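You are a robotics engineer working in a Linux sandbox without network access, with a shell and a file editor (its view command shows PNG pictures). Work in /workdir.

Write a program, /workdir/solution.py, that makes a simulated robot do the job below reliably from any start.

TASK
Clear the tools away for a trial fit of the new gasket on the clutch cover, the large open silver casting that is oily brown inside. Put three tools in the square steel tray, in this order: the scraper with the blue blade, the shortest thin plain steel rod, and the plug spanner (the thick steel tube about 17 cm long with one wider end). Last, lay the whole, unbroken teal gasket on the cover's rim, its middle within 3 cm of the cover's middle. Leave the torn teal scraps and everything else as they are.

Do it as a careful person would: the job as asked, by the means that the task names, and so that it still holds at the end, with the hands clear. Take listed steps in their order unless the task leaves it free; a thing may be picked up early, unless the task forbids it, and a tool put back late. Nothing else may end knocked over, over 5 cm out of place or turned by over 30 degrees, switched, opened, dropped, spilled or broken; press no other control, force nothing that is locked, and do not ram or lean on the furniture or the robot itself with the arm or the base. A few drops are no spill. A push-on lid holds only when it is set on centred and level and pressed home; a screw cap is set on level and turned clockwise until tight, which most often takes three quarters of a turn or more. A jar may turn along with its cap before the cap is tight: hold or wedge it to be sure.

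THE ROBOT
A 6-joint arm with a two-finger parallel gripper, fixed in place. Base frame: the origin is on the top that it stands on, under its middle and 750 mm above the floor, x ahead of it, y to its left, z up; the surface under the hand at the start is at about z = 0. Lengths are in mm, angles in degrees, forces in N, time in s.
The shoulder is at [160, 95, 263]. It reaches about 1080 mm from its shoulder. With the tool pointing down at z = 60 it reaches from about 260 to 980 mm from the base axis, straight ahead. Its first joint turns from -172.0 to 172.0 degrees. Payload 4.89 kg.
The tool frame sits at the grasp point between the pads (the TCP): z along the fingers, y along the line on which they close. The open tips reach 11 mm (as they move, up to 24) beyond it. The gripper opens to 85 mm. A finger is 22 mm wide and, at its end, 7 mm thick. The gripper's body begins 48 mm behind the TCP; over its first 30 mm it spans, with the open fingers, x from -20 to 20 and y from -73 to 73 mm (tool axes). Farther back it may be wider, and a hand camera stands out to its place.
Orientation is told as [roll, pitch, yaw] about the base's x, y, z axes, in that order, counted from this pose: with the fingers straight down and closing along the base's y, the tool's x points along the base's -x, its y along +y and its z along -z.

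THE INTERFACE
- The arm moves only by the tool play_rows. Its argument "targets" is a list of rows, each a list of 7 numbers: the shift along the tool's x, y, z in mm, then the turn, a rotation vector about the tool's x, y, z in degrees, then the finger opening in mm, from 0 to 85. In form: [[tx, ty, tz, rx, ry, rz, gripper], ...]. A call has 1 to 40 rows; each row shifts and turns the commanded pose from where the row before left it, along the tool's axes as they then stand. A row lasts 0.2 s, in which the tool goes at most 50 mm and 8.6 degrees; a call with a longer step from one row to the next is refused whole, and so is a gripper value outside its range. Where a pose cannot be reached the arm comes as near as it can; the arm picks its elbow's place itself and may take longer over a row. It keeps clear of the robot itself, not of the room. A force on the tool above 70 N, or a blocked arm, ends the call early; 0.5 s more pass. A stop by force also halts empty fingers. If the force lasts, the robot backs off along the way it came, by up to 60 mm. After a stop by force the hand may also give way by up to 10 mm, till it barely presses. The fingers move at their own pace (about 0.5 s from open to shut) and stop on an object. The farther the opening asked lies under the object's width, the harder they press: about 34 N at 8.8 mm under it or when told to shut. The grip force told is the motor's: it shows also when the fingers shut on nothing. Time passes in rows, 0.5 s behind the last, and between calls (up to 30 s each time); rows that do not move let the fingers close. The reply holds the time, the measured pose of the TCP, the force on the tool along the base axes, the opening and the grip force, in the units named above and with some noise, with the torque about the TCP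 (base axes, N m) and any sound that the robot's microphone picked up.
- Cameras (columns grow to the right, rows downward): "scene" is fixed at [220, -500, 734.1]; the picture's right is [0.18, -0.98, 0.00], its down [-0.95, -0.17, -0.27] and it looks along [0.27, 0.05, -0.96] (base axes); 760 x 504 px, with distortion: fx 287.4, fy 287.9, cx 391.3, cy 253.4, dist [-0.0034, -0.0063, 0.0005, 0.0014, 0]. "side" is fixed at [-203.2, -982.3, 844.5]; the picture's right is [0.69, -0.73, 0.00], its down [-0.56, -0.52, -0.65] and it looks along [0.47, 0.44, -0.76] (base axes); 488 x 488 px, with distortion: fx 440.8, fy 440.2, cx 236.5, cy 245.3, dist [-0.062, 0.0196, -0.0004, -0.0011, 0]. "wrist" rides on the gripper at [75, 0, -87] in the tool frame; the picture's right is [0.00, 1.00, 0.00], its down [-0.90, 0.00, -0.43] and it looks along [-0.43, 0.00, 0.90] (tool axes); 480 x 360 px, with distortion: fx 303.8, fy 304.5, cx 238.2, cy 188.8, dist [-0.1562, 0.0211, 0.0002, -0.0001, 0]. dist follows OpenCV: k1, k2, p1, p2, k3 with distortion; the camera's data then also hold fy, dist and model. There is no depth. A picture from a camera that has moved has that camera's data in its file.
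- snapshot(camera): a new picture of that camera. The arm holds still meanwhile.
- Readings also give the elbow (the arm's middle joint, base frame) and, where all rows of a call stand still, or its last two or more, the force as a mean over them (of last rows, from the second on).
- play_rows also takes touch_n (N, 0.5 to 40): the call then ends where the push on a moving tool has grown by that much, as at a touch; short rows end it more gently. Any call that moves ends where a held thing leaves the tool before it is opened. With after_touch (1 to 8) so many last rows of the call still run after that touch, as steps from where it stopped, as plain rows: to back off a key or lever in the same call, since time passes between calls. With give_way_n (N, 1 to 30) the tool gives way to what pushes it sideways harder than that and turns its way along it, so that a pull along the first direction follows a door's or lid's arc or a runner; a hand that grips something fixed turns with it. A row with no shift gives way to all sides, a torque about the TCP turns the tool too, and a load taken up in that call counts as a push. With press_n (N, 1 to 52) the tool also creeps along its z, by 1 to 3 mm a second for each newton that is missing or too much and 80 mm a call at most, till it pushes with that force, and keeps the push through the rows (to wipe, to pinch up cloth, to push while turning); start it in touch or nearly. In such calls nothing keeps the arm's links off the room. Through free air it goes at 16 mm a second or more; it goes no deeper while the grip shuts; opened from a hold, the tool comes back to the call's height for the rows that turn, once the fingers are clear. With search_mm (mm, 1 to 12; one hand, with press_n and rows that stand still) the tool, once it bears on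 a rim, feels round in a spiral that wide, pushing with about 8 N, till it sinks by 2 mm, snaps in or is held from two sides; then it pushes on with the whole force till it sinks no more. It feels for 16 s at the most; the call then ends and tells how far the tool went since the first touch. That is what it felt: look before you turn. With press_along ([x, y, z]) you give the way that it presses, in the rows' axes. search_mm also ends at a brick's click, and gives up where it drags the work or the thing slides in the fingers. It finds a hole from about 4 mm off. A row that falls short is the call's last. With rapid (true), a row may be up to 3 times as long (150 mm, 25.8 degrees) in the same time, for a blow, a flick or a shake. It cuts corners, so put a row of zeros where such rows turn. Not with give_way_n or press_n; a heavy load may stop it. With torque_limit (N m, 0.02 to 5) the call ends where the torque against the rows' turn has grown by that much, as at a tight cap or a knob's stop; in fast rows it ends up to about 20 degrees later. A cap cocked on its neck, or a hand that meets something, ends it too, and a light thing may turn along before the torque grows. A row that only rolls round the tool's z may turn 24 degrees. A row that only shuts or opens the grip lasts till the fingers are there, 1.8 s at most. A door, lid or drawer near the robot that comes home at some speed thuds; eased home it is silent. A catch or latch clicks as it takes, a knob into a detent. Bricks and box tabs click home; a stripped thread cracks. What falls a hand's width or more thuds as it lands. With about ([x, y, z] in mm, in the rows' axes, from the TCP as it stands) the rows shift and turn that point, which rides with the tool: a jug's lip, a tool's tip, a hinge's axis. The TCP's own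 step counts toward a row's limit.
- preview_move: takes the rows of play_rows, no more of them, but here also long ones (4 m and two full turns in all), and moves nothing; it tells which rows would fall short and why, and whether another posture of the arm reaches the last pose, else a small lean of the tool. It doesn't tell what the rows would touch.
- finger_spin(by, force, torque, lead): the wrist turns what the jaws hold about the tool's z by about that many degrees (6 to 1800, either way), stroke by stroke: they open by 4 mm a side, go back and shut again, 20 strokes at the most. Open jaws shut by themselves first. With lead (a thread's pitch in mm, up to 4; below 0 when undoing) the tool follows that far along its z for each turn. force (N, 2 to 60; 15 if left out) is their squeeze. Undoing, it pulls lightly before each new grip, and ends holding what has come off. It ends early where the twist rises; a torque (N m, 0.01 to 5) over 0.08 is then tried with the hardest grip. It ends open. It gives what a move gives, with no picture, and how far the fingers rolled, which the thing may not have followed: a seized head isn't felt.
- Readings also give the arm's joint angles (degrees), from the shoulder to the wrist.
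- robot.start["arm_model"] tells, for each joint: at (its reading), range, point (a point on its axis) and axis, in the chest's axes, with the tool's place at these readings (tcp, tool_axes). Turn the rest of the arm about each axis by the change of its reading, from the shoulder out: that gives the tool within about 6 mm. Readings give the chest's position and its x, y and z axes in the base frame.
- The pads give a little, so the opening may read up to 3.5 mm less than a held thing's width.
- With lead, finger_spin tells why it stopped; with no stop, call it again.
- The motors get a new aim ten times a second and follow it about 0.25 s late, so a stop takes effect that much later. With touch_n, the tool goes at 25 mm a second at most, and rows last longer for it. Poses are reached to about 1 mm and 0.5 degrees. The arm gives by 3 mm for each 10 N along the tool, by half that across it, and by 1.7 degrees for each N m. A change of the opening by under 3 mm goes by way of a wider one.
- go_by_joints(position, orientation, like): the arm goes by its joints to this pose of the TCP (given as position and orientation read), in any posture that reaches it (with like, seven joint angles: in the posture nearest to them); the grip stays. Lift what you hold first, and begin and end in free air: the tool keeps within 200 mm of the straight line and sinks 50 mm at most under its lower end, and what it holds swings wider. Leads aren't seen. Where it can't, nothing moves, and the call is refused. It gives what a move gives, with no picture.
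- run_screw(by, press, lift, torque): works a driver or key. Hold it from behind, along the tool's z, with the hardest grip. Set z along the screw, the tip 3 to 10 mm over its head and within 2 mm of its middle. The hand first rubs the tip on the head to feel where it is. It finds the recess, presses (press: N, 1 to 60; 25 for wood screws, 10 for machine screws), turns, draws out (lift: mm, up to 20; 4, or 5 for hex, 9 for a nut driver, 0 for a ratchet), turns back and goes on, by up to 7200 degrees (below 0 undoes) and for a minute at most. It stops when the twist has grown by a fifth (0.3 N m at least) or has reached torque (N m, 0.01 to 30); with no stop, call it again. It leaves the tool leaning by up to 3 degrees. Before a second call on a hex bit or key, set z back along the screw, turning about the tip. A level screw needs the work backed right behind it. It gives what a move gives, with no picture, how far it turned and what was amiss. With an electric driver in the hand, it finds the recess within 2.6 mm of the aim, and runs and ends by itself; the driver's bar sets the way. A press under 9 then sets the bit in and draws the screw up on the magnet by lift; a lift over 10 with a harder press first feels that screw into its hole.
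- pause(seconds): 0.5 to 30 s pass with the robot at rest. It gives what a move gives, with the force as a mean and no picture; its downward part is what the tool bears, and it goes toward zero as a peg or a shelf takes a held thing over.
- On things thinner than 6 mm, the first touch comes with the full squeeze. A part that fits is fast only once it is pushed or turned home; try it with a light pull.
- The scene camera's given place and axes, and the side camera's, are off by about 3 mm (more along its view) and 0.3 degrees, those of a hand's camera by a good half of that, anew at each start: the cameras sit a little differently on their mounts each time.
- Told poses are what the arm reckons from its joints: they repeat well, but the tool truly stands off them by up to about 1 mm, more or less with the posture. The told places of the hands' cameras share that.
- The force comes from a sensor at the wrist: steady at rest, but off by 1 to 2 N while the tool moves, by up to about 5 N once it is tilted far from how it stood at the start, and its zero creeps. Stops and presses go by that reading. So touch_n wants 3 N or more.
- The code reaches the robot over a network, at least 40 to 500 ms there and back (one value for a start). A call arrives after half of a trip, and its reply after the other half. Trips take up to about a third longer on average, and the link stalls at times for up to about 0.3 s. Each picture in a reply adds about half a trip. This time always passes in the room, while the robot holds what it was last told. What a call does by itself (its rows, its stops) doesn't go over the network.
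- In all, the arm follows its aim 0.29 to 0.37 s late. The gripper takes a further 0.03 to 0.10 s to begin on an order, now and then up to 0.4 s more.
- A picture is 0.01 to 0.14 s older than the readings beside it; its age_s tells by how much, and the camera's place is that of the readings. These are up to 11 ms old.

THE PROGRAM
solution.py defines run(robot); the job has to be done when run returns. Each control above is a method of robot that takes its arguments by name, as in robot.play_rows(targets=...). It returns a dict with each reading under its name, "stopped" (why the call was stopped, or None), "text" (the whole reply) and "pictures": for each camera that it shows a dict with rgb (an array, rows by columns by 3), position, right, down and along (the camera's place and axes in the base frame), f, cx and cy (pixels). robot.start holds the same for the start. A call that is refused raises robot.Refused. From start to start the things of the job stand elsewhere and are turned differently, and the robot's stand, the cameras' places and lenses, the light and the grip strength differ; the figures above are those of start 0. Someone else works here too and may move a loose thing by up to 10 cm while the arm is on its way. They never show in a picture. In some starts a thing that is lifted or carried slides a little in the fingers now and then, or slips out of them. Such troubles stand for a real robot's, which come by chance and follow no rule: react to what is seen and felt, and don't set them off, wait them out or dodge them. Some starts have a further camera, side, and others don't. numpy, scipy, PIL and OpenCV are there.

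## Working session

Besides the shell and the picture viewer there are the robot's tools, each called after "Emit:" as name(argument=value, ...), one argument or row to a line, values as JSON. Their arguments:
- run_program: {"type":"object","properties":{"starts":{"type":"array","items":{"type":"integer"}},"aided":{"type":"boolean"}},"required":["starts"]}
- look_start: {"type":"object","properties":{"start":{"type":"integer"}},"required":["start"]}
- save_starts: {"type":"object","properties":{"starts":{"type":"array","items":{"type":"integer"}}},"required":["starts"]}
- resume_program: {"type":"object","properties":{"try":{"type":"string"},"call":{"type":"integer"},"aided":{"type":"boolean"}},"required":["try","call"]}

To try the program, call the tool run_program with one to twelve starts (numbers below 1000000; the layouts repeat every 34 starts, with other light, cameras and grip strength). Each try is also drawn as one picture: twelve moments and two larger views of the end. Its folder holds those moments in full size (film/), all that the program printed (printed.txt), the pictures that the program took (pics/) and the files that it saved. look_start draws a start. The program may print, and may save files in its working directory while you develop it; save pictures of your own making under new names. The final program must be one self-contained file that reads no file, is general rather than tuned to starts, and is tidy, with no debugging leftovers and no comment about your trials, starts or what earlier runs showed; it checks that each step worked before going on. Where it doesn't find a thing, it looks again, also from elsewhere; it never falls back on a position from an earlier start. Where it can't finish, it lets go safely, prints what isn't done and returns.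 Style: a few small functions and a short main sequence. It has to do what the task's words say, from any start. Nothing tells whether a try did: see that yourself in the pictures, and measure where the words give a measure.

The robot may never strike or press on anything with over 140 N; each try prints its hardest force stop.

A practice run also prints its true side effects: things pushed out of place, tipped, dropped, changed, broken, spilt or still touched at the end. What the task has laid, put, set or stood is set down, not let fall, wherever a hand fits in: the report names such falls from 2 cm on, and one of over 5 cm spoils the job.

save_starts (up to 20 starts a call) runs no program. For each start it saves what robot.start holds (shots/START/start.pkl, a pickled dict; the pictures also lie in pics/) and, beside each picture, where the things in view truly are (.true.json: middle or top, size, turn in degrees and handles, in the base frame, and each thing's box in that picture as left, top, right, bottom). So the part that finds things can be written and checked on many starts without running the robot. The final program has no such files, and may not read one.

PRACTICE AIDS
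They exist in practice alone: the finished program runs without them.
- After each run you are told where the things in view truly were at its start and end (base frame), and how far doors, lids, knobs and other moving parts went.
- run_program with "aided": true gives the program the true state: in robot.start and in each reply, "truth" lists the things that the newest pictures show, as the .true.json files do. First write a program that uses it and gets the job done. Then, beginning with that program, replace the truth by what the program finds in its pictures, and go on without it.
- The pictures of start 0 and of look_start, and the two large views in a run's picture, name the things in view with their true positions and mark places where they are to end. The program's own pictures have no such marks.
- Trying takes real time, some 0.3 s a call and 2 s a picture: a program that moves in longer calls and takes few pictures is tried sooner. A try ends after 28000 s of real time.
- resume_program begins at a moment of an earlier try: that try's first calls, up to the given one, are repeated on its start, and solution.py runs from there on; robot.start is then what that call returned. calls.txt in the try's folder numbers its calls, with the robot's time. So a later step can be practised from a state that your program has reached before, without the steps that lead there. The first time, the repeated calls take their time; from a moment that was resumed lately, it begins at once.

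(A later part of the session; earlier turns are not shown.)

```bash
cd /workdir; cat dev/aided2.py; cat dev/vis.py; cat dev/mont.py
```

```text
import numpy as np, cv2
from scipy.spatial.transform import Rotation as Rot
DOWN = np.diag([-1.0, 1.0, -1.0]); UP=np.array([0,0,1.])
TIP=24.4
LOG=open('log.txt','w')
import builtins,json
SNAPS=open('snaps.jsonl','w')
def print(*a): builtins.print(*a,file=LOG,flush=True)
def rot(axis,deg): return Rot.from_rotvec(np.radians(deg)*np.asarray(axis,float)).as_matrix()
def flat(deg): return np.array([np.cos(np.radians(deg)),np.sin(np.radians(deg)),0])
def heading(v): return np.degrees(np.arctan2(v[1],v[0]))
def wrap(a): return (a+180)%360-180
def frame(yaw=0.0, pitch=0.0, roll=0.0):
    return rot(UP,yaw)@rot([1,0,0],roll)@DOWN@rot([0,1,0],pitch)
AX=np.array([60.,0,263])
def posture(p,R):
    w=p-242*R[:,2]-AX; r=np.hypot(*w[:2])
    j1=heading(w)-np.degrees(np.arcsin(min(1,127/r)))
    side=flat(j1+90); a5=np.cross(R[:,2],side); a5/=np.linalg.norm(a5)
    e=w-127*side-100*a5
    return j1,np.linalg.norm(e)
def split(p,R):
    ax=np.cross(-UP,R[:,2]); n=np.linalg.norm(ax)
    sw=ax/max(n,1e-9)*np.arctan2(n,-R[2,2])
    yaw=heading((Rot.from_rotvec(-sw).as_matrix()@R@DOWN)[:,0]); j1=posture(p,R)[0]
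    return np.r_[p,sw,j1+wrap(yaw-j1)]
def join(q): return q[:3],Rot.from_rotvec(q[3:6]).as_matrix()@rot(UP,q[6])@DOWN
class Arm:
    def __init__(s, robot):
        s.robot = robot; s.T={}; s.note(robot.start); s.grip = 85.
    def truth(s,r):
        for t in r.get('truth') or []:
            o=s.T.get(t['name'])
            if o and t['name'] in NAMES and (np.abs(np.subtract(o['centre'],t['centre'])).max()>2 or abs(o['yaw']-t['yaw'])>2):
                print('   truth',s.last['t'],t['name'],t['centre'],t['yaw'],t['tilt'],'in hand',(s.R.T@(t['centre']-s.p)).round(0),'tcp',s.p.round(0))
            s.T[t['name']]=t
    def note(s, r):
        s.last = r
        s.p = np.array(r['position'], float)
        s.R = Rot.from_euler('xyz', r['orientation'], degrees=True).as_matrix() @ DOWN
        s.truth(r)
        return r
    def move(s, p, R=None, step=45.0, turn=8.0, **kw):
        p=np.array(p,float); R=s.R if R is None else R
        a,b=split(s.p,s.R),split(p,R)
        ang=np.degrees(np.linalg.norm(b[3:6]-a[3:6]))+abs(b[6]-a[6])
        n=int(max(1,np.ceil(np.linalg.norm(p-s.p)/step),np.ceil(ang/turn)))
        P=[join(a+(b-a)*i/n) for i in range(n+1)]
        rows=[[*map(float,R0.T@(p1-p0)),*map(float,Rot.from_matrix(R0.T@R1).as_rotvec(degrees=True)),float(s.grip)] for (p0,R0),(p1,R1) in zip(P,P[1:])]
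        for i in range(0, len(rows), 40):
            r = s.note(s.robot.play_rows(targets=rows[i:i+40], **kw))
            if r['stopped']:
                print('stopped', r['stopped'][:70], s.p, r['ft_force'], 'goal',p.round(1)); break
        else:
            if np.linalg.norm(s.p-p)>2.5: print('off',(s.p-p).round(1), r['text'][-200:])
        return r
    def fingers(s, w, n=1):
        s.grip = w
        r=s.note(s.robot.play_rows(targets=[[0,0,0,0,0,0,float(w)]]*n))
        print('fingers',w,r['gripper_width'],r['finger_force'],r['ft_force'], r['t'])
    def snap(s, cam='wrist'):
        r=s.robot.snapshot(camera=cam); s.truth(r); SNAPS.write(json.dumps(dict(cam=cam,pos=list(r['pictures'][cam]['position']),w=s.last['gripper_width'],p=list(s.p),R=s.R.tolist(),truth=[t for t in s.T.values() if t['name'] in NAMES]))+'\n'); SNAPS.flush(); return r['pictures'][cam]
    def look(s, at, dist, yaw, pitch=0.0):
        R = frame(yaw, pitch)
        cam = np.array(at, float) - R @ np.array([-0.43, 0, 0.903]) * dist
        s.move(cam - R @ np.array([75., 0, -87]), R)
        return s.snap()
NAMES=['blue plastic scraper','short steel bar','long plug spanner','new cover gasket','clutch cover','steel soaking tray']

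TOOLS=[dict(name=NAMES[0],off=0,grip=-52,open=44,e=10,half=11,gp=5,slot=(-7,-7,45)),
       dict(name=NAMES[1],off=28.3,grip=-12,open=20,e=12,half=4.7,gp=12,slot=(23,-25,45)),
       dict(name=NAMES[2],off=-95.5,grip=-58,open=34,e=9.5,half=10.5,gp=0,slot=(18.7,-0.3,124.5))]
def tcp_for(t,pitch): return TIP-(t['e']-11*np.sin(np.radians(abs(pitch))))/np.cos(np.radians(pitch))
def slot(tray,t):
    c=np.array([*tray['centre'][:2],0.]); rad=heading(c-AX)
    Y=rad+(tray['yaw']-rad+45)%90-45; m=1 if Y>rad else -1
    ey=flat(Y); ex=flat(Y-90*m); x,y,h=t['slot']
    return c+x*ex+y*ey, Y+m*(h-90)
def plan(t,c,h):
    best=None; gp=t['gp']
    for pitch in range(gp,45,2):
        for roll in range(-36,37,2):
            R=frame(h,-pitch,roll); g=c+flat(h)*t['grip']+UP*(t['half']+5); p=g-R[:,2]*tcp_for(t,gp)
            if max(posture(p,R)[1],posture(p+UP*80,R)[1])>811: continue
            cost=(pitch-gp)**2+1.5*roll**2
            if best is None or cost<best[0]: best=(cost,pitch,roll,p,R)
    return best
def stereo(a,c,h,up=120,side=50):
    R=frame(h); a.grip=85
    for k in (1,-1):
        a.move(c+UP*up-flat(h)*20+flat(h+90)*side*k,R); a.snap()
def run(robot):
    a=Arm(robot); C=lambda n: np.array(a.T[n]['centre'])
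    d=a.p-AX; a.move(a.p-np.r_[d[:2]/np.hypot(*d[:2])*max(0,min(80,np.hypot(*d[:2])-330)),0])
    for ang,r,pitch in [(-25,320,10),(-48,480,0),(-72,640,0),(-88,480,10)]:
        a.move(AX+flat(ang)*r+UP*70,frame(ang,pitch)); a.snap()
    for k,t in enumerate(TOOLS):
      for attempt in range(3):
        print('==',t['name'])
        a.grip=85; a.move([330,-400,170],frame(-50)); a.snap('scene')
        for look in range(2):
            c=C(t['name']); h=a.T[t['name']]['yaw']+t['off']
            stereo(a,c,h)
            gp=t['gp']; R=frame(h,-gp); g=c+flat(h)*t['grip']; p=g-R[:,2]*tcp_for(t,gp)
            a.grip=t['open']; a.move(p+UP*45,R); a.snap()
            if np.linalg.norm(C(t['name'])-c)<3: break
            print('MOVED')
        a.move(p,R,step=5,touch_n=5); a.fingers(0,2); a.snap()
        a.move([p[0],p[1],115],R,step=20); a.snap(); print('w',a.last['gripper_width'])
        if a.last['gripper_width']<3: print('LOST at lift'); continue
        b=plan(t,*slot(a.T[NAMES[5]],t)); p,R=b[3:]; print('plan',b[:3])
        a.move([330,-560,110],frame(-60,-gp),step=35); a.snap()
        if a.last['gripper_width']<3: print('LOST on way'); continue
        a.move(p+UP*80,R,step=35); a.snap(); print('w',a.last['gripper_width'])
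        if a.last['gripper_width']<3: print('LOST on way 2'); continue
        b=plan(t,*slot(a.T[NAMES[5]],t)) or b
        if np.linalg.norm(b[3]-p)>3: print('TRAY MOVED'); p,R=b[3:]; a.move(p+UP*80,R,step=35); a.snap()
        a.move(p+UP*50,R); a.move(p-UP*8,R,step=4,touch_n=9); a.snap()
        a.fingers(a.last['gripper_width']+6,2); a.move(a.p+UP*80); a.grip=85
        c=C(NAMES[5]); a.look(c,300,heading(c-AX),-15)
        break
    for attempt in range(3):
        print('== gasket')
        a.grip=85; a.move([250,-480,220],frame(-60)); a.snap('scene')
        c=C(NAMES[4]); a.look([c[0],c[1],63],320,-35,0); a.look([c[0],c[1],63],300,20,0)
        for look in range(2):
            c=C(NAMES[3]); a.look(c,360,-90,10); a.look(c,360,-45,10)
            c=C(NAMES[3]); G=rot(UP,a.T[NAMES[3]]['yaw'])@rot([0,1,0],-a.T[NAMES[3]]['tilt'])
            loc=np.array([94.5,-52,0.]); Rl=frame(68)
            R=G@Rl; p=c+G@loc-R[:,2]*(TIP-12); p[2]=max(p[2],TIP+.5)
            a.grip=26; a.move(p+UP*70,R); a.snap()
            if np.linalg.norm(C(NAMES[3])-c)<3: break
            print('MOVED')
        a.move(p,R,step=5,touch_n=5); a.snap(); a.fingers(0,2); a.snap()
        a.move([p[0],p[1],135],R,step=10); a.snap(); print('w',a.last['gripper_width'])
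        if a.last['gripper_width']<3: print('LOST at lift'); continue
        G=rot(UP,a.T[NAMES[4]]['yaw']); c=C(NAMES[4])+G@[5.5,11,0]; c[2]=63.5
        R=G@Rl; p=c+G@loc-R[:,2]*(TIP-12)
        a.move(p+UP*50,R,step=25); a.snap(); a.snap('scene')
        if a.last['gripper_width']<3: print('LOST on way'); continue
        a.move(p,R,step=4,touch_n=4); a.snap(); a.fingers(12,2); a.move(a.p+UP*60)
        a.grip=85; c=C(NAMES[4]); a.look([c[0],c[1],63],320,-35,0); a.look([c[0],c[1],63],300,20,0)
        break
import numpy as np, cv2, json, glob
def load(f):
    d=json.load(open(f[:-4]+'.json'))
    p={k:(np.array(v,float) if isinstance(v,list) else v) for k,v in d.items()}
    p['rgb']=cv2.imread(f)[...,::-1].copy(); p['file']=f
    return p
def project(p,X):
    d=np.asarray(X,float)-p['position']
    z=np.maximum(d@p['along'],1e-3); x=d@p['right']/z; y=d@p['down']/z
    k1,k2,p1,p2,k3=p['dist']; r2=np.minimum(x*x+y*y,4)
    s=1+r2*(k1+r2*(k2+r2*k3))
    return np.stack([p['f']*(x*s+2*p1*x*y+p2*(r2+2*x*x))+p['cx'], p['fy']*(y*s+p1*(r2+2*y*y)+2*p2*x*y)+p['cy']],-1)
def rays(p,uv):
    K=np.array([[p['f'],0,p['cx']],[0,p['fy'],p['cy']],[0,0,1]])
    n=cv2.undistortPointsIter(np.asarray(uv,float).reshape(-1,1,2),K,p['dist'],None,None,(3,30,1e-9)).reshape(-1,2)
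    return n[:,:1]*p['right']+n[:,1:]*p['down']+p['along']
def onplane(p,uv,z):
    r=rays(p,uv); return p['position']+r*((z-p['position'][2])/r[:,2])[:,None]
def tri(ps,uvs):
    A=np.zeros((3,3));b=np.zeros(3)
    for p,uv in zip(ps,uvs):
        r=rays(p,[uv])[0]; r/=np.linalg.norm(r); M=np.eye(3)-np.outer(r,r); A+=M; b+=M@p['position']
    X=np.linalg.solve(A,b); return X,[np.linalg.norm(project(p,X)-uv).round(1) for p,uv in zip(ps,uvs)]
def ortho(p,c,half,res,yaw=0,img=None,slope=(0,0)):
    hx,hy=(half,half) if np.isscalar(half) else half
    u,v=np.meshgrid(np.arange(-hx,hx+1e-6,res),np.arange(hy,-hy-1e-6,-res))
    a=np.radians(yaw); x=u*np.cos(a)-v*np.sin(a); y=u*np.sin(a)+v*np.cos(a)
    X=np.stack([c[0]+x,c[1]+y,c[2]+slope[0]*u+slope[1]*v],-1)
    uv=project(p,X).astype(np.float32)
    return cv2.remap(p['rgb'] if img is None else img,uv[...,0],uv[...,1],cv2.INTER_CUBIC)
def grid(im,half,res,step=20):
    hx,hy=(half,half) if np.isscalar(half) else half
    im=np.ascontiguousarray(im[...,::-1]); o=im.copy()
    for k in range(-int(hx//step),int(hx//step)+1):
        x=int(round((k*step+hx)/res)); cv2.line(o,(x,0),(x,im.shape[0]),(0,255,0),1); cv2.putText(im,str(k*step),(x+1,10),0,0.35,(0,255,255),1)
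    for k in range(-int(hy//step),int(hy//step)+1):
        y=int(round((hy-k*step)/res)); cv2.line(o,(0,y),(im.shape[1],y),(0,255,0),1); cv2.putText(im,str(k*step),(0,y-1),0,0.35,(0,255,255),1)
    return cv2.addWeighted(im,0.75,o,0.25,0)
import sys,cv2,numpy as np,glob
def mont(files,out,cols=3,scale=1.0):
    ims=[cv2.imread(f) if isinstance(f,str) else f for f in files]
    h=max(i.shape[0] for i in ims); w=max(i.shape[1] for i in ims)
    res=[]
    for f,i in zip(files,ims):
        c=np.zeros((h,w,3),np.uint8); c[:i.shape[0],:i.shape[1]]=i if i.ndim==3 else i[...,None]
        c=cv2.resize(c,None,fx=scale,fy=scale,interpolation=cv2.INTER_CUBIC if scale>1 else cv2.INTER_AREA)
        if isinstance(f,str): cv2.putText(c,f.split('/')[-1][:-4],(3,14),0,0.45,(0,255,255),1)
        res.append(c)
    while len(res)%cols: res.append(np.zeros_like(res[0]))
    cv2.imwrite(out,np.vstack([np.hstack(res[i:i+cols]) for i in range(0,len(res),cols)]))
if __name__=='__main__':
    mont(sys.argv[4:],sys.argv[1],int(sys.argv[2]),float(sys.argv[3]))
```

```bash
cd /workdir; cat runs/009_start8/log.txt; echo ------; cat runs/009_start23/log.txt; ls runs/009_start8 runs/009_start8/pics | head -80
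```

```text
== blue plastic scraper
fingers 0 28.1 20.8 [-0.2, 0.4, 0.0] 24.1
   truth 25.8 blue plastic scraper [451.0, -229.0, 100.0] -45.0 1 in hand [-52.  -0.  19.] tcp [ 413. -191.  115.]
w 28.1
plan (0.0, 5, 0)
   truth 29.4 blue plastic scraper [355.0, -607.0, 97.0] -61.0 0 in hand [-53.  -0.  19.] tcp [ 328. -560.  111.]
   truth 32.1 blue plastic scraper [250.0, -809.0, 97.0] -61.0 1 in hand [-53.  -0.  19.] tcp [ 224. -761.  111.]
w 28.1
   truth 33.8 blue plastic scraper [251.0, -809.0, 67.0] -61.0 1 in hand [-53.   0.  19.] tcp [ 224. -762.   81.]
   truth 37.9 blue plastic scraper [251.0, -810.0, 15.0] -61.0 0 in hand [-53.   0.  19.] tcp [ 225. -763.   30.]
stopped stopped in row 15: the force on the tool changed by as much as was ask [ 224.6 -762.7   29.5] [-0.3, -0.1, 1.0] goal [ 224.3 -761.7   23.3]
fingers 34.1 34.0 0.1 [-0.3, 0.0, -0.2] 39.8
== short steel bar
fingers 0 10.0 20.9 [0.1, 0.7, 0.8] 58.0
   truth 60.2 short steel bar [506.0, -165.0, 100.0] -49.0 2 in hand [-12.   0.  18.] tcp [ 492. -160.  115.]
w 10.0
plan (0.0, 12, 0)
   truth 64.2 short steel bar [338.0, -573.0, 96.0] -88.0 2 in hand [-12.   1.  18.] tcp [ 330. -560.  111.]
   truth 67.0 short steel bar [285.0, -799.0, 89.0] -89.0 2 in hand [-11.   1.  17.] tcp [ 277. -786.  104.]
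w 10.0
   truth 68.6 short steel bar [285.0, -799.0, 59.0] -89.0 2 in hand [-12.   1.  18.] tcp [ 277. -786.   74.]
   truth 72.2 short steel bar [285.0, -799.0, 15.0] -89.0 2 in hand [-12.   1.  18.] tcp [ 276. -786.   30.]
stopped stopped in row 15: the force on the tool changed by as much as was ask [ 276.4 -785.8   30.1] [-0.2, 0.3, 0.9] goal [ 276.7 -786.2   15.9]
   truth 74.0 blue plastic scraper [248.0, -812.0, 15.0] -61.0 0 in hand [ -6. -38.  17.] tcp [ 276. -786.   30.]
   truth 74.0 short steel bar [284.0, -799.0, 9.0] -88.0 13 in hand [-11.   0.  24.] tcp [ 276. -786.   30.]
fingers 16.0 15.6 0.0 [-0.2, 0.1, 0.5] 74.0
== long plug spanner
fingers 0 19.6 20.7 [-0.2, 0.3, 1.9] 92.5
   truth 94.8 long plug spanner [633.0, -523.0, 99.0] -44.0 8 in hand [-59.   3.  16.] tcp [ 677. -484.  114.]
w 19.6
plan (0.0, 0, 0)
   truth 98.4 long plug spanner [363.0, -609.0, 93.0] 37.0 8 in hand [-59.   3.  15.] tcp [ 331. -560.  109.]
   truth 101.9 long plug spanner [274.0, -824.0, 95.0] -44.0 7 in hand [-59.   3.  16.] tcp [ 317. -784.  111.]
w 19.6
   truth 103.6 long plug spanner [274.0, -824.0, 66.0] -44.0 8 in hand [-58.   3.  15.] tcp [ 317. -785.   81.]
   truth 107.5 long plug spanner [275.0, -825.0, 26.0] -46.0 13 in hand [-57.   3.   6.] tcp [ 318. -786.   32.]
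stopped stopped in row 15: the force on the tool changed by as much as was ask [ 317.6 -786.2   32. ] [0.2, 0.3, 1.2] goal [ 317.8 -785.    22.4]
   truth 109.4 long plug spanner [277.0, -828.0, 24.0] -47.0 46 in hand [-58.   8.   7.] tcp [ 317. -785.   31.]
fingers 25.6 26.0 0.6 [0.2, 0.4, 0.2] 109.4
   truth 110.8 long plug spanner [280.0, -831.0, 21.0] 132.0 94 in hand [-58.  12.  91.] tcp [ 318. -785.  112.]
== gasket
   truth 139.3 new cover gasket [121.0, -490.0, 42.0] -45.0 7 in hand [-11. 110.  12.] tcp [ 152. -594.   66.]
fingers 0 6.5 20.2 [-0.5, 0.4, 0.6] 139.3
   truth 142.0 new cover gasket [120.0, -499.0, 78.0] -42.0 22 in hand [ -6. 107.  46.] tcp [ 152. -595.  135.]
w 6.8
   truth 147.3 new cover gasket [474.0, -197.0, 72.0] -31.0 33 in hand [ 18. 102.  55.] tcp [ 531. -283.  126.]
   truth 147.3 clutch cover [544.0, -30.0, 31.0] -10.0 0 in hand [-114.  226.   96.] tcp [ 531. -283.  126.]
   truth 149.6 new cover gasket [477.0, -192.0, 69.0] -32.0 31 in hand [ 14. 103.  54.] tcp [ 531. -281.  122.]
   truth 149.6 clutch cover [546.0, -24.0, 31.0] -10.0 0 in hand [-118.  228.   93.] tcp [ 531. -281.  122.]
stopped stopped in row 4: the force on the tool changed by as much as was aske [ 531.3 -281.1  121.5] [-2.1, 1.1, -0.2] goal [ 530.7 -281.7   75.9]
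   truth 151.7 new cover gasket [478.0, -194.0, 65.0] -34.0 29 in hand [ 16. 102.  57.] tcp [ 532. -282.  123.]
fingers 12 12.4 0.5 [0.1, -1.2, 0.5] 151.7
   truth 153.0 new cover gasket [472.0, -205.0, 4.0] -36.0 1 in hand [ 25.  94. 177.] tcp [ 531. -282.  182.]
------
== blue plastic scraper
fingers 0 28.1 44.7 [-0.5, 0.4, 0.1] 25.7
   truth 27.6 blue plastic scraper [415.0, -264.0, 100.0] -44.0 0 in hand [-51.   0.  20.] tcp [ 377. -227.  115.]
w 28.1
plan (360.0, 17, 12)
   truth 31.2 blue plastic scraper [357.0, -606.0, 94.0] -60.0 0 in hand [-52.   1.  20.] tcp [ 330. -560.  110.]
   truth 34.3 blue plastic scraper [348.0, -719.0, 11.0] -75.0 0 in hand [106.  -2.  76.] tcp [ 333. -803.  110.]
stopped stopped in row 10: the held thing left the tool; the commanded pose is [ 333.1 -803.1  110.3] [0.2, 0.9, -1.1] goal [ 337.5 -956.5  110.3]
w 0.0
LOST on way 2
== blue plastic scraper
off [-3.8  1.2  2.1] , -23.0]
elbow: [89.0, -68.2, 681.9]
joints allow a turn about the tool's z of: [190.0, -150.0]
chest position: [0.2, 0.1, 263.1]
chest axes: [[1.0, 0.0001, 0.0], [-0.0001, 1.0, 0.0], [0.0, 0.0, 1.0]]
fingers 0 28.1 44.4 [-0.1, 0.3, 1.0] 49.6
   truth 52.1 blue plastic scraper [348.0, -719.0, 100.0] -75.0 0 in hand [-52.  -0.  20.] tcp [ 334. -667.  115.]
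w 28.1
plan (360.0, 17, 12)
   truth 54.5 blue plastic scraper [356.0, -606.0, 95.0] -60.0 1 in hand [-52.  -0.  19.] tcp [ 329. -560.  109.]
   truth 58.5 blue plastic scraper [310.0, -1005.0, 105.0] -122.0 17 in hand [-52.  -0.  20.] tcp [ 336. -956.  109.]
w 28.1
   truth 60.2 blue plastic scraper [312.0, -1005.0, 77.0] -122.0 17 in hand [-52.  -0.  20.] tcp [ 338. -956.   81.]
   truth 63.9 blue plastic scraper [312.0, -1005.0, 35.0] -122.0 17 in hand [-52.  -0.  20.] tcp [ 338. -957.   39.]
stopped stopped in row 14: the force on the tool changed by as much as was ask [ 338.3 -956.6   38.8] [1.5, -0.3, 1.2] goal [ 337.5 -956.5   22.3]
   truth 66.0 blue plastic scraper [312.0, -1008.0, 15.0] -121.0 0 in hand [-48.  -3.  40.] tcp [ 338. -956.   39.]
fingers 34.1 33.6 0.1 [1.0, 0.4, -0.2] 66.0
== short steel bar
fingers 0 10.0 44.6 [1.1, 1.5, 0.7] 86.5
   truth 88.7 short steel bar [470.0, -200.0, 101.0] -49.0 1 in hand [-12.  -0.  17.] tcp [ 456. -195.  115.]
w 9.6
plan (346.0, 26, 10)
   truth 92.7 short steel bar [338.0, -573.0, 97.0] -88.0 1 in hand [-11.   0.  17.] tcp [ 331. -561.  111.]
   truth 96.8 short steel bar [279.0, -997.0, 93.0] -148.0 20 in hand [-11.   1.  17.] tcp [ 285. -980.  103.]
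w 9.6
   truth 98.5 short steel bar [279.0, -998.0, 64.0] -148.0 20 in hand [-11.  -0.  17.] tcp [ 286. -982.   74.]
   truth 102.1 short steel bar [279.0, -999.0, 21.0] -147.0 21 in hand [-11.   0.  18.] tcp [ 286. -982.   32.]
stopped stopped in row 14: the force on the tool changed by as much as was ask [ 285.5 -982.4   31.7] [0.5, -0.2, 0.7] goal [ 285.9 -981.2   14.5]
   truth 104.2 blue plastic scraper [318.0, -1012.0, 15.0] -116.0 0 in hand [ 1. 39. 27.] tcp [ 286. -981.   32.]
   truth 104.2 short steel bar [280.0, -1000.0, 9.0] -147.0 13 in hand [-7. -0. 30.] tcp [ 286. -981.   32.]
fingers 15.6 15.1 0.1 [0.9, 1.0, 1.7] 104.2
== long plug spanner
off [-2.5  0.4 -0.3] , -22.6]
elbow: [90.1, -71.1, 680.9]
joints allow a turn about the tool's z of: [190.0, -150.0]
chest position: [0.2, 0.1, 263.1]
chest axes: [[1.0, 0.0001, 0.0], [-0.0001, 1.0, 0.0], [0.0, 0.0, 1.0]]
fingers 0 19.6 44.4 [0.4, -0.7, 1.0] 125.1
   truth 127.5 long plug spanner [596.0, -559.0, 99.0] -44.0 9 in hand [-60.   2.  15.] tcp [ 641. -519.  114.]
w 19.6
plan (472.0, 16, -12)
   truth 131.3 long plug spanner [362.0, -610.0, 93.0] 36.0 9 in hand [-60.   3.  18.] tcp [ 330. -560.  111.]
   truth 135.4 long plug spanner [295.0, -1016.0, 106.0] 55.0 25 in hand [-60.   3.  18.] tcp [ 244. -978.  108.]
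w 19.6
   truth 137.2 long plug spanner [293.0, -1016.0, 79.0] 55.0 25 in hand [-60.   2.  18.] tcp [ 243. -978.   80.]
   truth 141.2 long plug spanner [293.0, -1017.0, 31.0] 55.0 24 in hand [-60.   2.  19.] tcp [ 244. -978.   33.]
stopped stopped in row 15: the force on the tool changed by as much as was ask [ 243.7 -978.5   33.1] [1.1, 0.4, 0.0] goal [ 242.9 -978.1   21.5]
   truth 143.2 long plug spanner [287.0, -1024.0, 25.0] 53.0 9 in hand [-57.  -5.  27.] tcp [ 244. -979.   34.]
fingers 25.6 25.6 0.1 [0.6, 0.2, 0.0] 143.2
== gasket
fingers 0 6.5 43.8 [0.0, 0.2, 0.5] 173.8
   truth 176.6 new cover gasket [85.0, -526.0, 113.0] -44.0 6 in hand [-11. 110.  11.] tcp [ 116. -631.  136.]
w 6.5
   truth 182.1 new cover gasket [464.0, -213.0, 114.0] -45.0 1 in hand [-12. 110.  11.] tcp [ 496. -319.  126.]
   truth 186.4 new cover gasket [463.0, -212.0, 75.0] -45.0 1 in hand [-11. 110.  12.] tcp [ 495. -318.   87.]
stopped stopped in row 13: the force on the tool changed by as much as was ask [ 495.2 -318.    86.8] [-0.3, 0.7, 1.2] goal [ 494.7 -317.7   75.9]
   truth 188.5 new cover gasket [463.0, -212.0, 63.0] -45.0 0 in hand [-12. 110.  24.] tcp [ 495. -318.   87.]
fingers 12 12.0 0.0 [-0.8, 0.4, 0.8] 188.5
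runs/009_start8:
calls.txt
film
film.png
log.txt
pics
printed.txt
snaps.jsonl
solution.py

runs/009_start8/pics:
000_scene.json
000_scene.png
000_side.json
000_side.png
000_wrist.json
000_wrist.png
003_wrist.json
003_wrist.png
006_wrist.json
006_wrist.png
008_wrist.json
008_wrist.png
011_wrist.json
011_wrist.png
013_scene.json
013_scene.png
015_wrist.json
015_wrist.png
017_wrist.json
017_wrist.png
020_wrist.json
020_wrist.png
023_wrist.json
023_wrist.png
026_wrist.json
026_wrist.png
028_wrist.json
028_wrist.png
031_wrist.json
031_wrist.png
035_wrist.json
035_wrist.png
040_wrist.json
040_wrist.png
042_scene.json
042_scene.png
044_wrist.json
044_wrist.png
046_wrist.json
046_wrist.png
049_wrist.json
049_wrist.png
052_wrist.json
052_wrist.png
055_wrist.json
055_wrist.png
057_wrist.json
057_wrist.png
060_wrist.json
060_wrist.png
064_wrist.json
064_wrist.png
068_wrist.json
068_wrist.png
071_scene.json
071_scene.png
073_wrist.json
073_wrist.png
076_wrist.json
076_wrist.png
078_wrist.json
078_wrist.png
082_wrist.json
082_wrist.png
084_wrist.json
084_wrist.png
087_wrist.json
087_wrist.png
089_wrist.json
```

```bash
cd /workdir; for d in runs/008_start* runs/009_start*; do echo "## $d"; awk '/== gasket/{f=1} f' $d/log.txt | grep -E "fingers 0|gasket \[|LOST|MOVED|off" | cut -c1-150; done
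```

```text
## runs/008_start1
   truth 143.9 new cover gasket [85.0, -455.0, 42.0] -44.0 7 in hand [-11. 110.  15.] tcp [ 116. -559.   69.]
fingers 0 6.4 42.1 [1.9, 0.3, -0.4] 143.9
   truth 147.4 new cover gasket [86.0, -454.0, 112.0] -44.0 7 in hand [-12. 110.  15.] tcp [ 116. -558.  138.]
   truth 153.3 new cover gasket [464.0, -141.0, 113.0] -44.0 1 in hand [-12. 111.  15.] tcp [ 496. -248.  128.]
   truth 157.7 new cover gasket [463.0, -141.0, 71.0] -44.0 1 in hand [-11. 110.  15.] tcp [ 495. -247.   86.]
   truth 159.7 new cover gasket [463.0, -141.0, 63.0] -44.0 0 in hand [-11. 110.  23.] tcp [ 496. -247.   86.]
## runs/008_start2
   truth 135.4 new cover gasket [86.0, -454.0, 42.0] -45.0 7 in hand [-11. 111.  14.] tcp [ 117. -558.   69.]
fingers 0 6.5 19.8 [-0.2, -0.1, 0.5] 135.4
   truth 138.2 new cover gasket [86.0, -455.0, 114.0] -45.0 6 in hand [-11. 110.  14.] tcp [ 117. -559.  139.]
   truth 143.7 new cover gasket [463.0, -141.0, 112.0] -45.0 1 in hand [-11. 110.  15.] tcp [ 495. -247.  127.]
   truth 147.5 new cover gasket [463.0, -141.0, 74.0] -45.0 1 in hand [-12. 110.  15.] tcp [ 495. -247.   89.]
   truth 149.4 new cover gasket [463.0, -142.0, 65.0] -45.0 1 in hand [-12. 110.  23.] tcp [ 495. -247.   89.]
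## runs/008_start23
## runs/008_start3
   truth 161.0 new cover gasket [86.0, -525.0, 42.0] -45.0 7 in hand [-12. 110.  15.] tcp [ 116. -629.   68.]
fingers 0 6.3 29.9 [0.0, 0.2, 0.3] 161.0
   truth 165.1 new cover gasket [85.0, -526.0, 112.0] -44.0 7 in hand [-11. 110.  15.] tcp [ 116. -630.  139.]
   truth 171.7 new cover gasket [466.0, -213.0, 111.0] -44.0 1 in hand [-12. 110.  15.] tcp [ 498. -319.  126.]
off [ 2.1 -1.  -1.5] 3.2]
   truth 176.7 new cover gasket [464.0, -213.0, 71.0] -45.0 0 in hand [-12. 110.  15.] tcp [ 496. -319.   86.]
   truth 179.1 new cover gasket [464.0, -213.0, 63.0] -45.0 0 in hand [-13. 110.  23.] tcp [ 496. -319.   86.]
## runs/008_start4
   truth 114.8 new cover gasket [85.0, -525.0, 42.0] -44.0 7 in hand [-12. 111.  15.] tcp [ 116. -630.   69.]
fingers 0 6.4 34.5 [0.7, 0.5, 0.3] 114.8
   truth 117.1 new cover gasket [86.0, -524.0, 113.0] -44.0 7 in hand [-12. 111.  15.] tcp [ 116. -629.  140.]
   truth 122.0 new cover gasket [463.0, -210.0, 112.0] -44.0 1 in hand [-11. 111.  16.] tcp [ 496. -317.  128.]
   truth 125.4 new cover gasket [464.0, -212.0, 71.0] -44.0 1 in hand [-12. 111.  15.] tcp [ 496. -318.   86.]
   truth 127.0 new cover gasket [464.0, -212.0, 63.0] -44.0 0 in hand [-12. 111.  23.] tcp [ 496. -318.   86.]
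## runs/008_start5
   truth 136.1 new cover gasket [122.0, -490.0, 43.0] -45.0 7 in hand [-12. 110.  13.] tcp [ 152. -594.   68.]
fingers 0 6.3 23.5 [0.2, -0.4, 0.1] 136.1
   truth 139.1 new cover gasket [122.0, -491.0, 114.0] -45.0 7 in hand [-12. 110.  13.] tcp [ 152. -595.  139.]
   truth 144.5 new cover gasket [499.0, -176.0, 114.0] -45.0 0 in hand [-11. 110.  13.] tcp [ 531. -282.  128.]
   truth 148.4 new cover gasket [499.0, -177.0, 73.0] -44.0 1 in hand [-12. 110.  13.] tcp [ 531. -283.   85.]
   truth 150.2 new cover gasket [499.0, -177.0, 63.0] -45.0 0 in hand [-13. 109.  23.] tcp [ 531. -282.   85.]
## runs/009_start10
   truth 133.9 new cover gasket [85.0, -525.0, 42.0] -44.0 7 in hand [-11. 110.  12.] tcp [ 116. -629.   66.]
fingers 0 6.5 40.5 [-0.4, 0.0, 0.5] 133.9
   truth 136.5 new cover gasket [85.0, -525.0, 111.0] -44.0 7 in hand [-12. 111.  12.] tcp [ 116. -630.  134.]
   truth 141.6 new cover gasket [464.0, -213.0, 114.0] -45.0 1 in hand [-12. 111.  13.] tcp [ 496. -320.  127.]
   truth 145.5 new cover gasket [464.0, -212.0, 73.0] -45.0 1 in hand [-12. 111.  13.] tcp [ 495. -319.   86.]
   truth 147.2 new cover gasket [464.0, -212.0, 63.0] -45.0 0 in hand [-12. 110.  23.] tcp [ 495. -318.   86.]
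## runs/009_start11
   truth 132.4 new cover gasket [120.0, -491.0, 43.0] -44.0 7 in hand [-11. 110.  12.] tcp [ 151. -595.   68.]
fingers 0 6.3 34.9 [-0.2, -0.3, 0.2] 132.4
   truth 134.9 new cover gasket [120.0, -491.0, 111.0] -44.0 6 in hand [-11. 110.  12.] tcp [ 151. -596.  134.]
   truth 140.1 new cover gasket [498.0, -174.0, 109.0] -43.0 2 in hand [-12. 110.  19.] tcp [ 530. -280.  127.]
   truth 143.9 new cover gasket [498.0, -175.0, 71.0] -43.0 1 in hand [-12. 111.  16.] tcp [ 530. -282.   87.]
   truth 145.5 new cover gasket [499.0, -175.0, 63.0] -43.0 0 in hand [-13. 111.  24.] tcp [ 530. -282.   87.]
## runs/009_start12
   truth 121.9 new cover gasket [86.0, -454.0, 43.0] -45.0 7 in hand [-12. 111.  11.] tcp [ 117. -559.   67.]
fingers 0 6.3 35.1 [-0.3, 0.2, -0.2] 121.9
   truth 124.2 new cover gasket [85.0, -455.0, 112.0] -44.0 6 in hand [-12. 111.  11.] tcp [ 116. -560.  135.]
   truth 129.1 new cover gasket [464.0, -141.0, 112.0] -45.0 1 in hand [-12. 111.  11.] tcp [ 496. -248.  123.]
off [ 1.  -1.1 -2.6]  -67.8]
   truth 132.4 new cover gasket [464.0, -141.0, 75.0] -45.0 1 in hand [-12. 110.  12.] tcp [ 496. -248.   87.]
   truth 133.9 new cover gasket [464.0, -141.0, 63.0] -45.0 0 in hand [-13. 110.  23.] tcp [ 496. -248.   86.]
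## runs/009_start13
   truth 128.0 new cover gasket [122.0, -490.0, 43.0] -45.0 7 in hand [-12. 111.  12.] tcp [ 152. -595.   67.]
fingers 0 6.4 34.9 [-0.2, -0.7, 0.6] 128.0
   truth 130.4 new cover gasket [121.0, -490.0, 111.0] -45.0 7 in hand [-12. 110.  13.] tcp [ 152. -595.  135.]
   truth 135.4 new cover gasket [500.0, -175.0, 116.0] -45.0 1 in hand [-12. 111.  12.] tcp [ 532. -282.  128.]
   truth 139.2 new cover gasket [499.0, -177.0, 73.0] -45.0 0 in hand [-11. 110.  13.] tcp [ 531. -283.   86.]
   truth 140.8 new cover gasket [499.0, -177.0, 63.0] -45.0 0 in hand [-12. 109.  24.] tcp [ 530. -283.   86.]
## runs/009_start14
   truth 129.5 new cover gasket [85.0, -525.0, 42.0] -44.0 7 in hand [-12. 111.  14.] tcp [ 116. -630.   68.]
fingers 0 6.3 39.6 [0.1, -0.5, 1.1] 129.5
   truth 132.0 new cover gasket [85.0, -525.0, 108.0] -44.0 7 in hand [-12. 111.  15.] tcp [ 116. -630.  135.]
   truth 137.1 new cover gasket [466.0, -213.0, 111.0] -45.0 1 in hand [-11. 111.  14.] tcp [ 498. -319.  126.]
off [ 2.4 -1.7  0. ] 2.9]
   truth 140.8 new cover gasket [464.0, -212.0, 72.0] -44.0 1 in hand [-12. 111.  14.] tcp [ 496. -319.   86.]
   truth 142.4 new cover gasket [464.0, -212.0, 63.0] -44.0 0 in hand [-12. 111.  23.] tcp [ 496. -318.   86.]
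## runs/009_start16
off [ 1.2 -1.7  1.8] 2, 89.8, -5.2]
   truth 130.4 new cover gasket [120.0, -491.0, 43.0] -44.0 7 in hand [-11. 110.  11.] tcp [ 151. -595.   66.]
fingers 0 6.5 35.0 [0.4, -0.4, 0.1] 130.4
   truth 132.8 new cover gasket [121.0, -490.0, 111.0] -44.0 7 in hand [-12. 111.  12.] tcp [ 152. -595.  135.]
   truth 137.8 new cover gasket [500.0, -176.0, 114.0] -44.0 1 in hand [-12. 110.  12.] tcp [ 532. -282.  126.]
   truth 141.5 new cover gasket [499.0, -176.0, 74.0] -44.0 1 in hand [-12. 111.  12.] tcp [ 531. -283.   86.]
   truth 143.1 new cover gasket [499.0, -176.0, 63.0] -44.0 0 in hand [-12. 110.  23.] tcp [ 531. -282.   87.]
## runs/009_start2
   truth 135.4 new cover gasket [86.0, -454.0, 42.0] -45.0 7 in hand [-11. 110.  13.] tcp [ 117. -558.   67.]
fingers 0 6.5 20.7 [0.0, -0.5, 0.3] 135.4
   truth 138.0 new cover gasket [84.0, -455.0, 111.0] -44.0 7 in hand [-11. 111.  12.] tcp [ 116. -559.  135.]
   truth 143.1 new cover gasket [464.0, -141.0, 109.0] -45.0 2 in hand [-11. 110.  16.] tcp [ 496. -247.  125.]
   truth 146.9 new cover gasket [464.0, -141.0, 72.0] -45.0 1 in hand [-11. 111.  14.] tcp [ 496. -247.   86.]
   truth 148.9 new cover gasket [464.0, -142.0, 63.0] -45.0 0 in hand [-11. 109.  23.] tcp [ 496. -246.   86.]
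## runs/009_start23
fingers 0 6.5 43.8 [0.0, 0.2, 0.5] 173.8
   truth 176.6 new cover gasket [85.0, -526.0, 113.0] -44.0 6 in hand [-11. 110.  11.] tcp [ 116. -631.  136.]
   truth 182.1 new cover gasket [464.0, -213.0, 114.0] -45.0 1 in hand [-12. 110.  11.] tcp [ 496. -319.  126.]
   truth 186.4 new cover gasket [463.0, -212.0, 75.0] -45.0 1 in hand [-11. 110.  12.] tcp [ 495. -318.   87.]
   truth 188.5 new cover gasket [463.0, -212.0, 63.0] -45.0 0 in hand [-12. 110.  24.] tcp [ 495. -318.   87.]
## runs/009_start6
   truth 164.9 new cover gasket [87.0, -525.0, 42.0] -45.0 7 in hand [-12. 110.  14.] tcp [ 117. -630.   68.]
fingers 0 6.3 26.3 [-0.7, 0.0, 1.0] 164.9
   truth 168.1 new cover gasket [85.0, -525.0, 108.0] -45.0 7 in hand [-11. 110.  14.] tcp [ 116. -629.  134.]
   truth 174.0 new cover gasket [463.0, -212.0, 109.0] -45.0 1 in hand [-11. 110.  15.] tcp [ 496. -318.  124.]
   truth 178.9 new cover gasket [463.0, -213.0, 72.0] -45.0 1 in hand [-11. 110.  14.] tcp [ 496. -319.   86.]
   truth 181.5 new cover gasket [464.0, -213.0, 63.0] -45.0 0 in hand [-12. 110.  23.] tcp [ 495. -319.   86.]
## runs/009_start7
   truth 149.6 new cover gasket [120.0, -489.0, 43.0] -44.0 7 in hand [-12. 111.  11.] tcp [ 151. -595.   66.]
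fingers 0 6.5 41.0 [-0.2, -0.2, 0.1] 149.6
   truth 152.7 new cover gasket [121.0, -489.0, 111.0] -44.0 7 in hand [-12. 111.  12.] tcp [ 152. -594.  135.]
   truth 158.1 new cover gasket [496.0, -174.0, 112.0] -44.0 1 in hand [-11. 111.  12.] tcp [ 529. -281.  124.]
off [-1.4  1.1 -1.9] 68.1]
   truth 162.4 new cover gasket [497.0, -175.0, 75.0] -44.0 1 in hand [-11. 111.  11.] tcp [ 530. -282.   87.]
   truth 164.2 new cover gasket [498.0, -175.0, 63.0] -44.0 0 in hand [-12. 111.  23.] tcp [ 530. -282.   87.]
## runs/009_start8
   truth 139.3 new cover gasket [121.0, -490.0, 42.0] -45.0 7 in hand [-11. 110.  12.] tcp [ 152. -594.   66.]
fingers 0 6.5 20.2 [-0.5, 0.4, 0.6] 139.3
   truth 142.0 new cover gasket [120.0, -499.0, 78.0] -42.0 22 in hand [ -6. 107.  46.] tcp [ 152. -595.  135.]
   truth 147.3 new cover gasket [474.0, -197.0, 72.0] -31.0 33 in hand [ 18. 102.  55.] tcp [ 531. -283.  126.]
   truth 149.6 new cover gasket [477.0, -192.0, 69.0] -32.0 31 in hand [ 14. 103.  54.] tcp [ 531. -281.  122.]
   truth 151.7 new cover gasket [478.0, -194.0, 65.0] -34.0 29 in hand [ 16. 102.  57.] tcp [ 532. -282.  123.]
   truth 153.0 new cover gasket [472.0, -205.0, 4.0] -36.0 1 in hand [ 25.  94. 177.] tcp [ 531. -282.  182.]
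## runs/009_start9
   truth 126.6 new cover gasket [84.0, -454.0, 42.0] -44.0 7 in hand [-12. 111.  14.] tcp [ 116. -559.   67.]
fingers 0 6.4 42.6 [0.5, -0.7, -0.4] 126.6
   truth 129.0 new cover gasket [86.0, -453.0, 110.0] -44.0 7 in hand [-12. 112.  14.] tcp [ 117. -559.  136.]
   truth 134.0 new cover gasket [462.0, -140.0, 111.0] -44.0 1 in hand [-11. 111.  14.] tcp [ 495. -246.  125.]
   truth 137.7 new cover gasket [462.0, -141.0, 73.0] -44.0 1 in hand [-11. 111.  13.] tcp [ 496. -247.   87.]
   truth 139.4 new cover gasket [462.0, -141.0, 63.0] -44.0 0 in hand [-11. 111.  23.] tcp [ 496. -247.   87.]
```

```bash
cd /workdir; grep -lE "MOVED" runs/00[89]*/log.txt; grep -E "LOST|MOVED|^off" runs/00[89]*/log.txt | cut -c1-120; ls runs/009_start8/pics/*.png | tail -14; cat runs/009_start8/printed.txt | tail -20
```

```text
runs/008_start2/log.txt:off [ 0.  -0.   9.8] s body; short by 10.0 mm and 0.0 degrees)
runs/008_start2/log.txt:off [ 0.  -0.  34.9] 's body; short by 5.0 mm and 0.0 degrees)
runs/008_start2/log.txt:off [ 0.  -0.  10.6] s body; short by 11.0 mm and 0.0 degrees)
runs/008_start3/log.txt:off [ 2.5 -0.6 -0.7] -21.6]
runs/008_start3/log.txt:off [ 2.1 -1.  -1.5] 3.2]
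runs/008_start5/log.txt:off [-1.1  0.1  2.4] 0, 89.7, 8.9]
runs/009_start10/log.txt:off [-1.7 -0.4  2.7] -22.5]
runs/009_start12/log.txt:off [  1.  -33.9   0.1] ot's body; short by 34.0 mm and 0.0 degrees)
runs/009_start12/log.txt:off [ 1.  -1.1 -2.6]  -67.8]
runs/009_start14/log.txt:off [ -6.  -39.1   0.1] 's body; short by 40.0 mm and 0.0 degrees)
runs/009_start14/log.txt:off [-342.4 -319.3   -6. ] 's body; short by 21.0 mm and 1.0 degrees)
runs/009_start14/log.txt:off [-0.7 -0.6 -2.7]  90.0, 86.6]
runs/009_start14/log.txt:off [ 2.4 -1.7  0. ] 2.9]
runs/009_start16/log.txt:off [ 0.9 -0.9 -2.5] 8.0]
runs/009_start16/log.txt:off [ 1.8  2.1 -0.3] 89.6]
runs/009_start16/log.txt:off [ 1.2 -1.7  1.8] 2, 89.8, -5.2]
runs/009_start2/log.txt:off [-1.6 -0.3  2. ] 7.1]
runs/009_start2/log.txt:off [1.3 0.8 2. ] 5.1, -47.6]
runs/009_start23/log.txt:LOST on way 2
runs/009_start23/log.txt:off [-3.8  1.2  2.1] , -23.0]
runs/009_start23/log.txt:off [-2.5  0.4 -0.3] , -22.6]
runs/009_start7/log.txt:off [-1.4  1.1 -1.9] 68.1]
runs/009_start8/pics/100_scene.png
runs/009_start8/pics/102_wrist.png
runs/009_start8/pics/104_wrist.png
runs/009_start8/pics/107_wrist.png
runs/009_start8/pics/109_wrist.png
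runs/009_start8/pics/111_wrist.png
runs/009_start8/pics/114_wrist.png
runs/009_start8/pics/116_wrist.png
runs/009_start8/pics/118_wrist.png
runs/009_start8/pics/121_wrist.png
runs/009_start8/pics/122_scene.png
runs/009_start8/pics/124_wrist.png
runs/009_start8/pics/129_wrist.png
runs/009_start8/pics/131_wrist.png
```

```bash
cd /workdir; P=runs/009_start8/pics; python3 dev/mont.py view/a.png 3 1 $P/111_wrist.png $P/114_wrist.png $P/116_wrist.png $P/118_wrist.png $P/121_wrist.png $P/124_wrist.png; sed -n 108,135p runs/009_start8/calls.txt | cut -c1-160
```

```text
108 156.0 s snapshot
109 158.5 s play_rows
110 158.7 s snapshot
```

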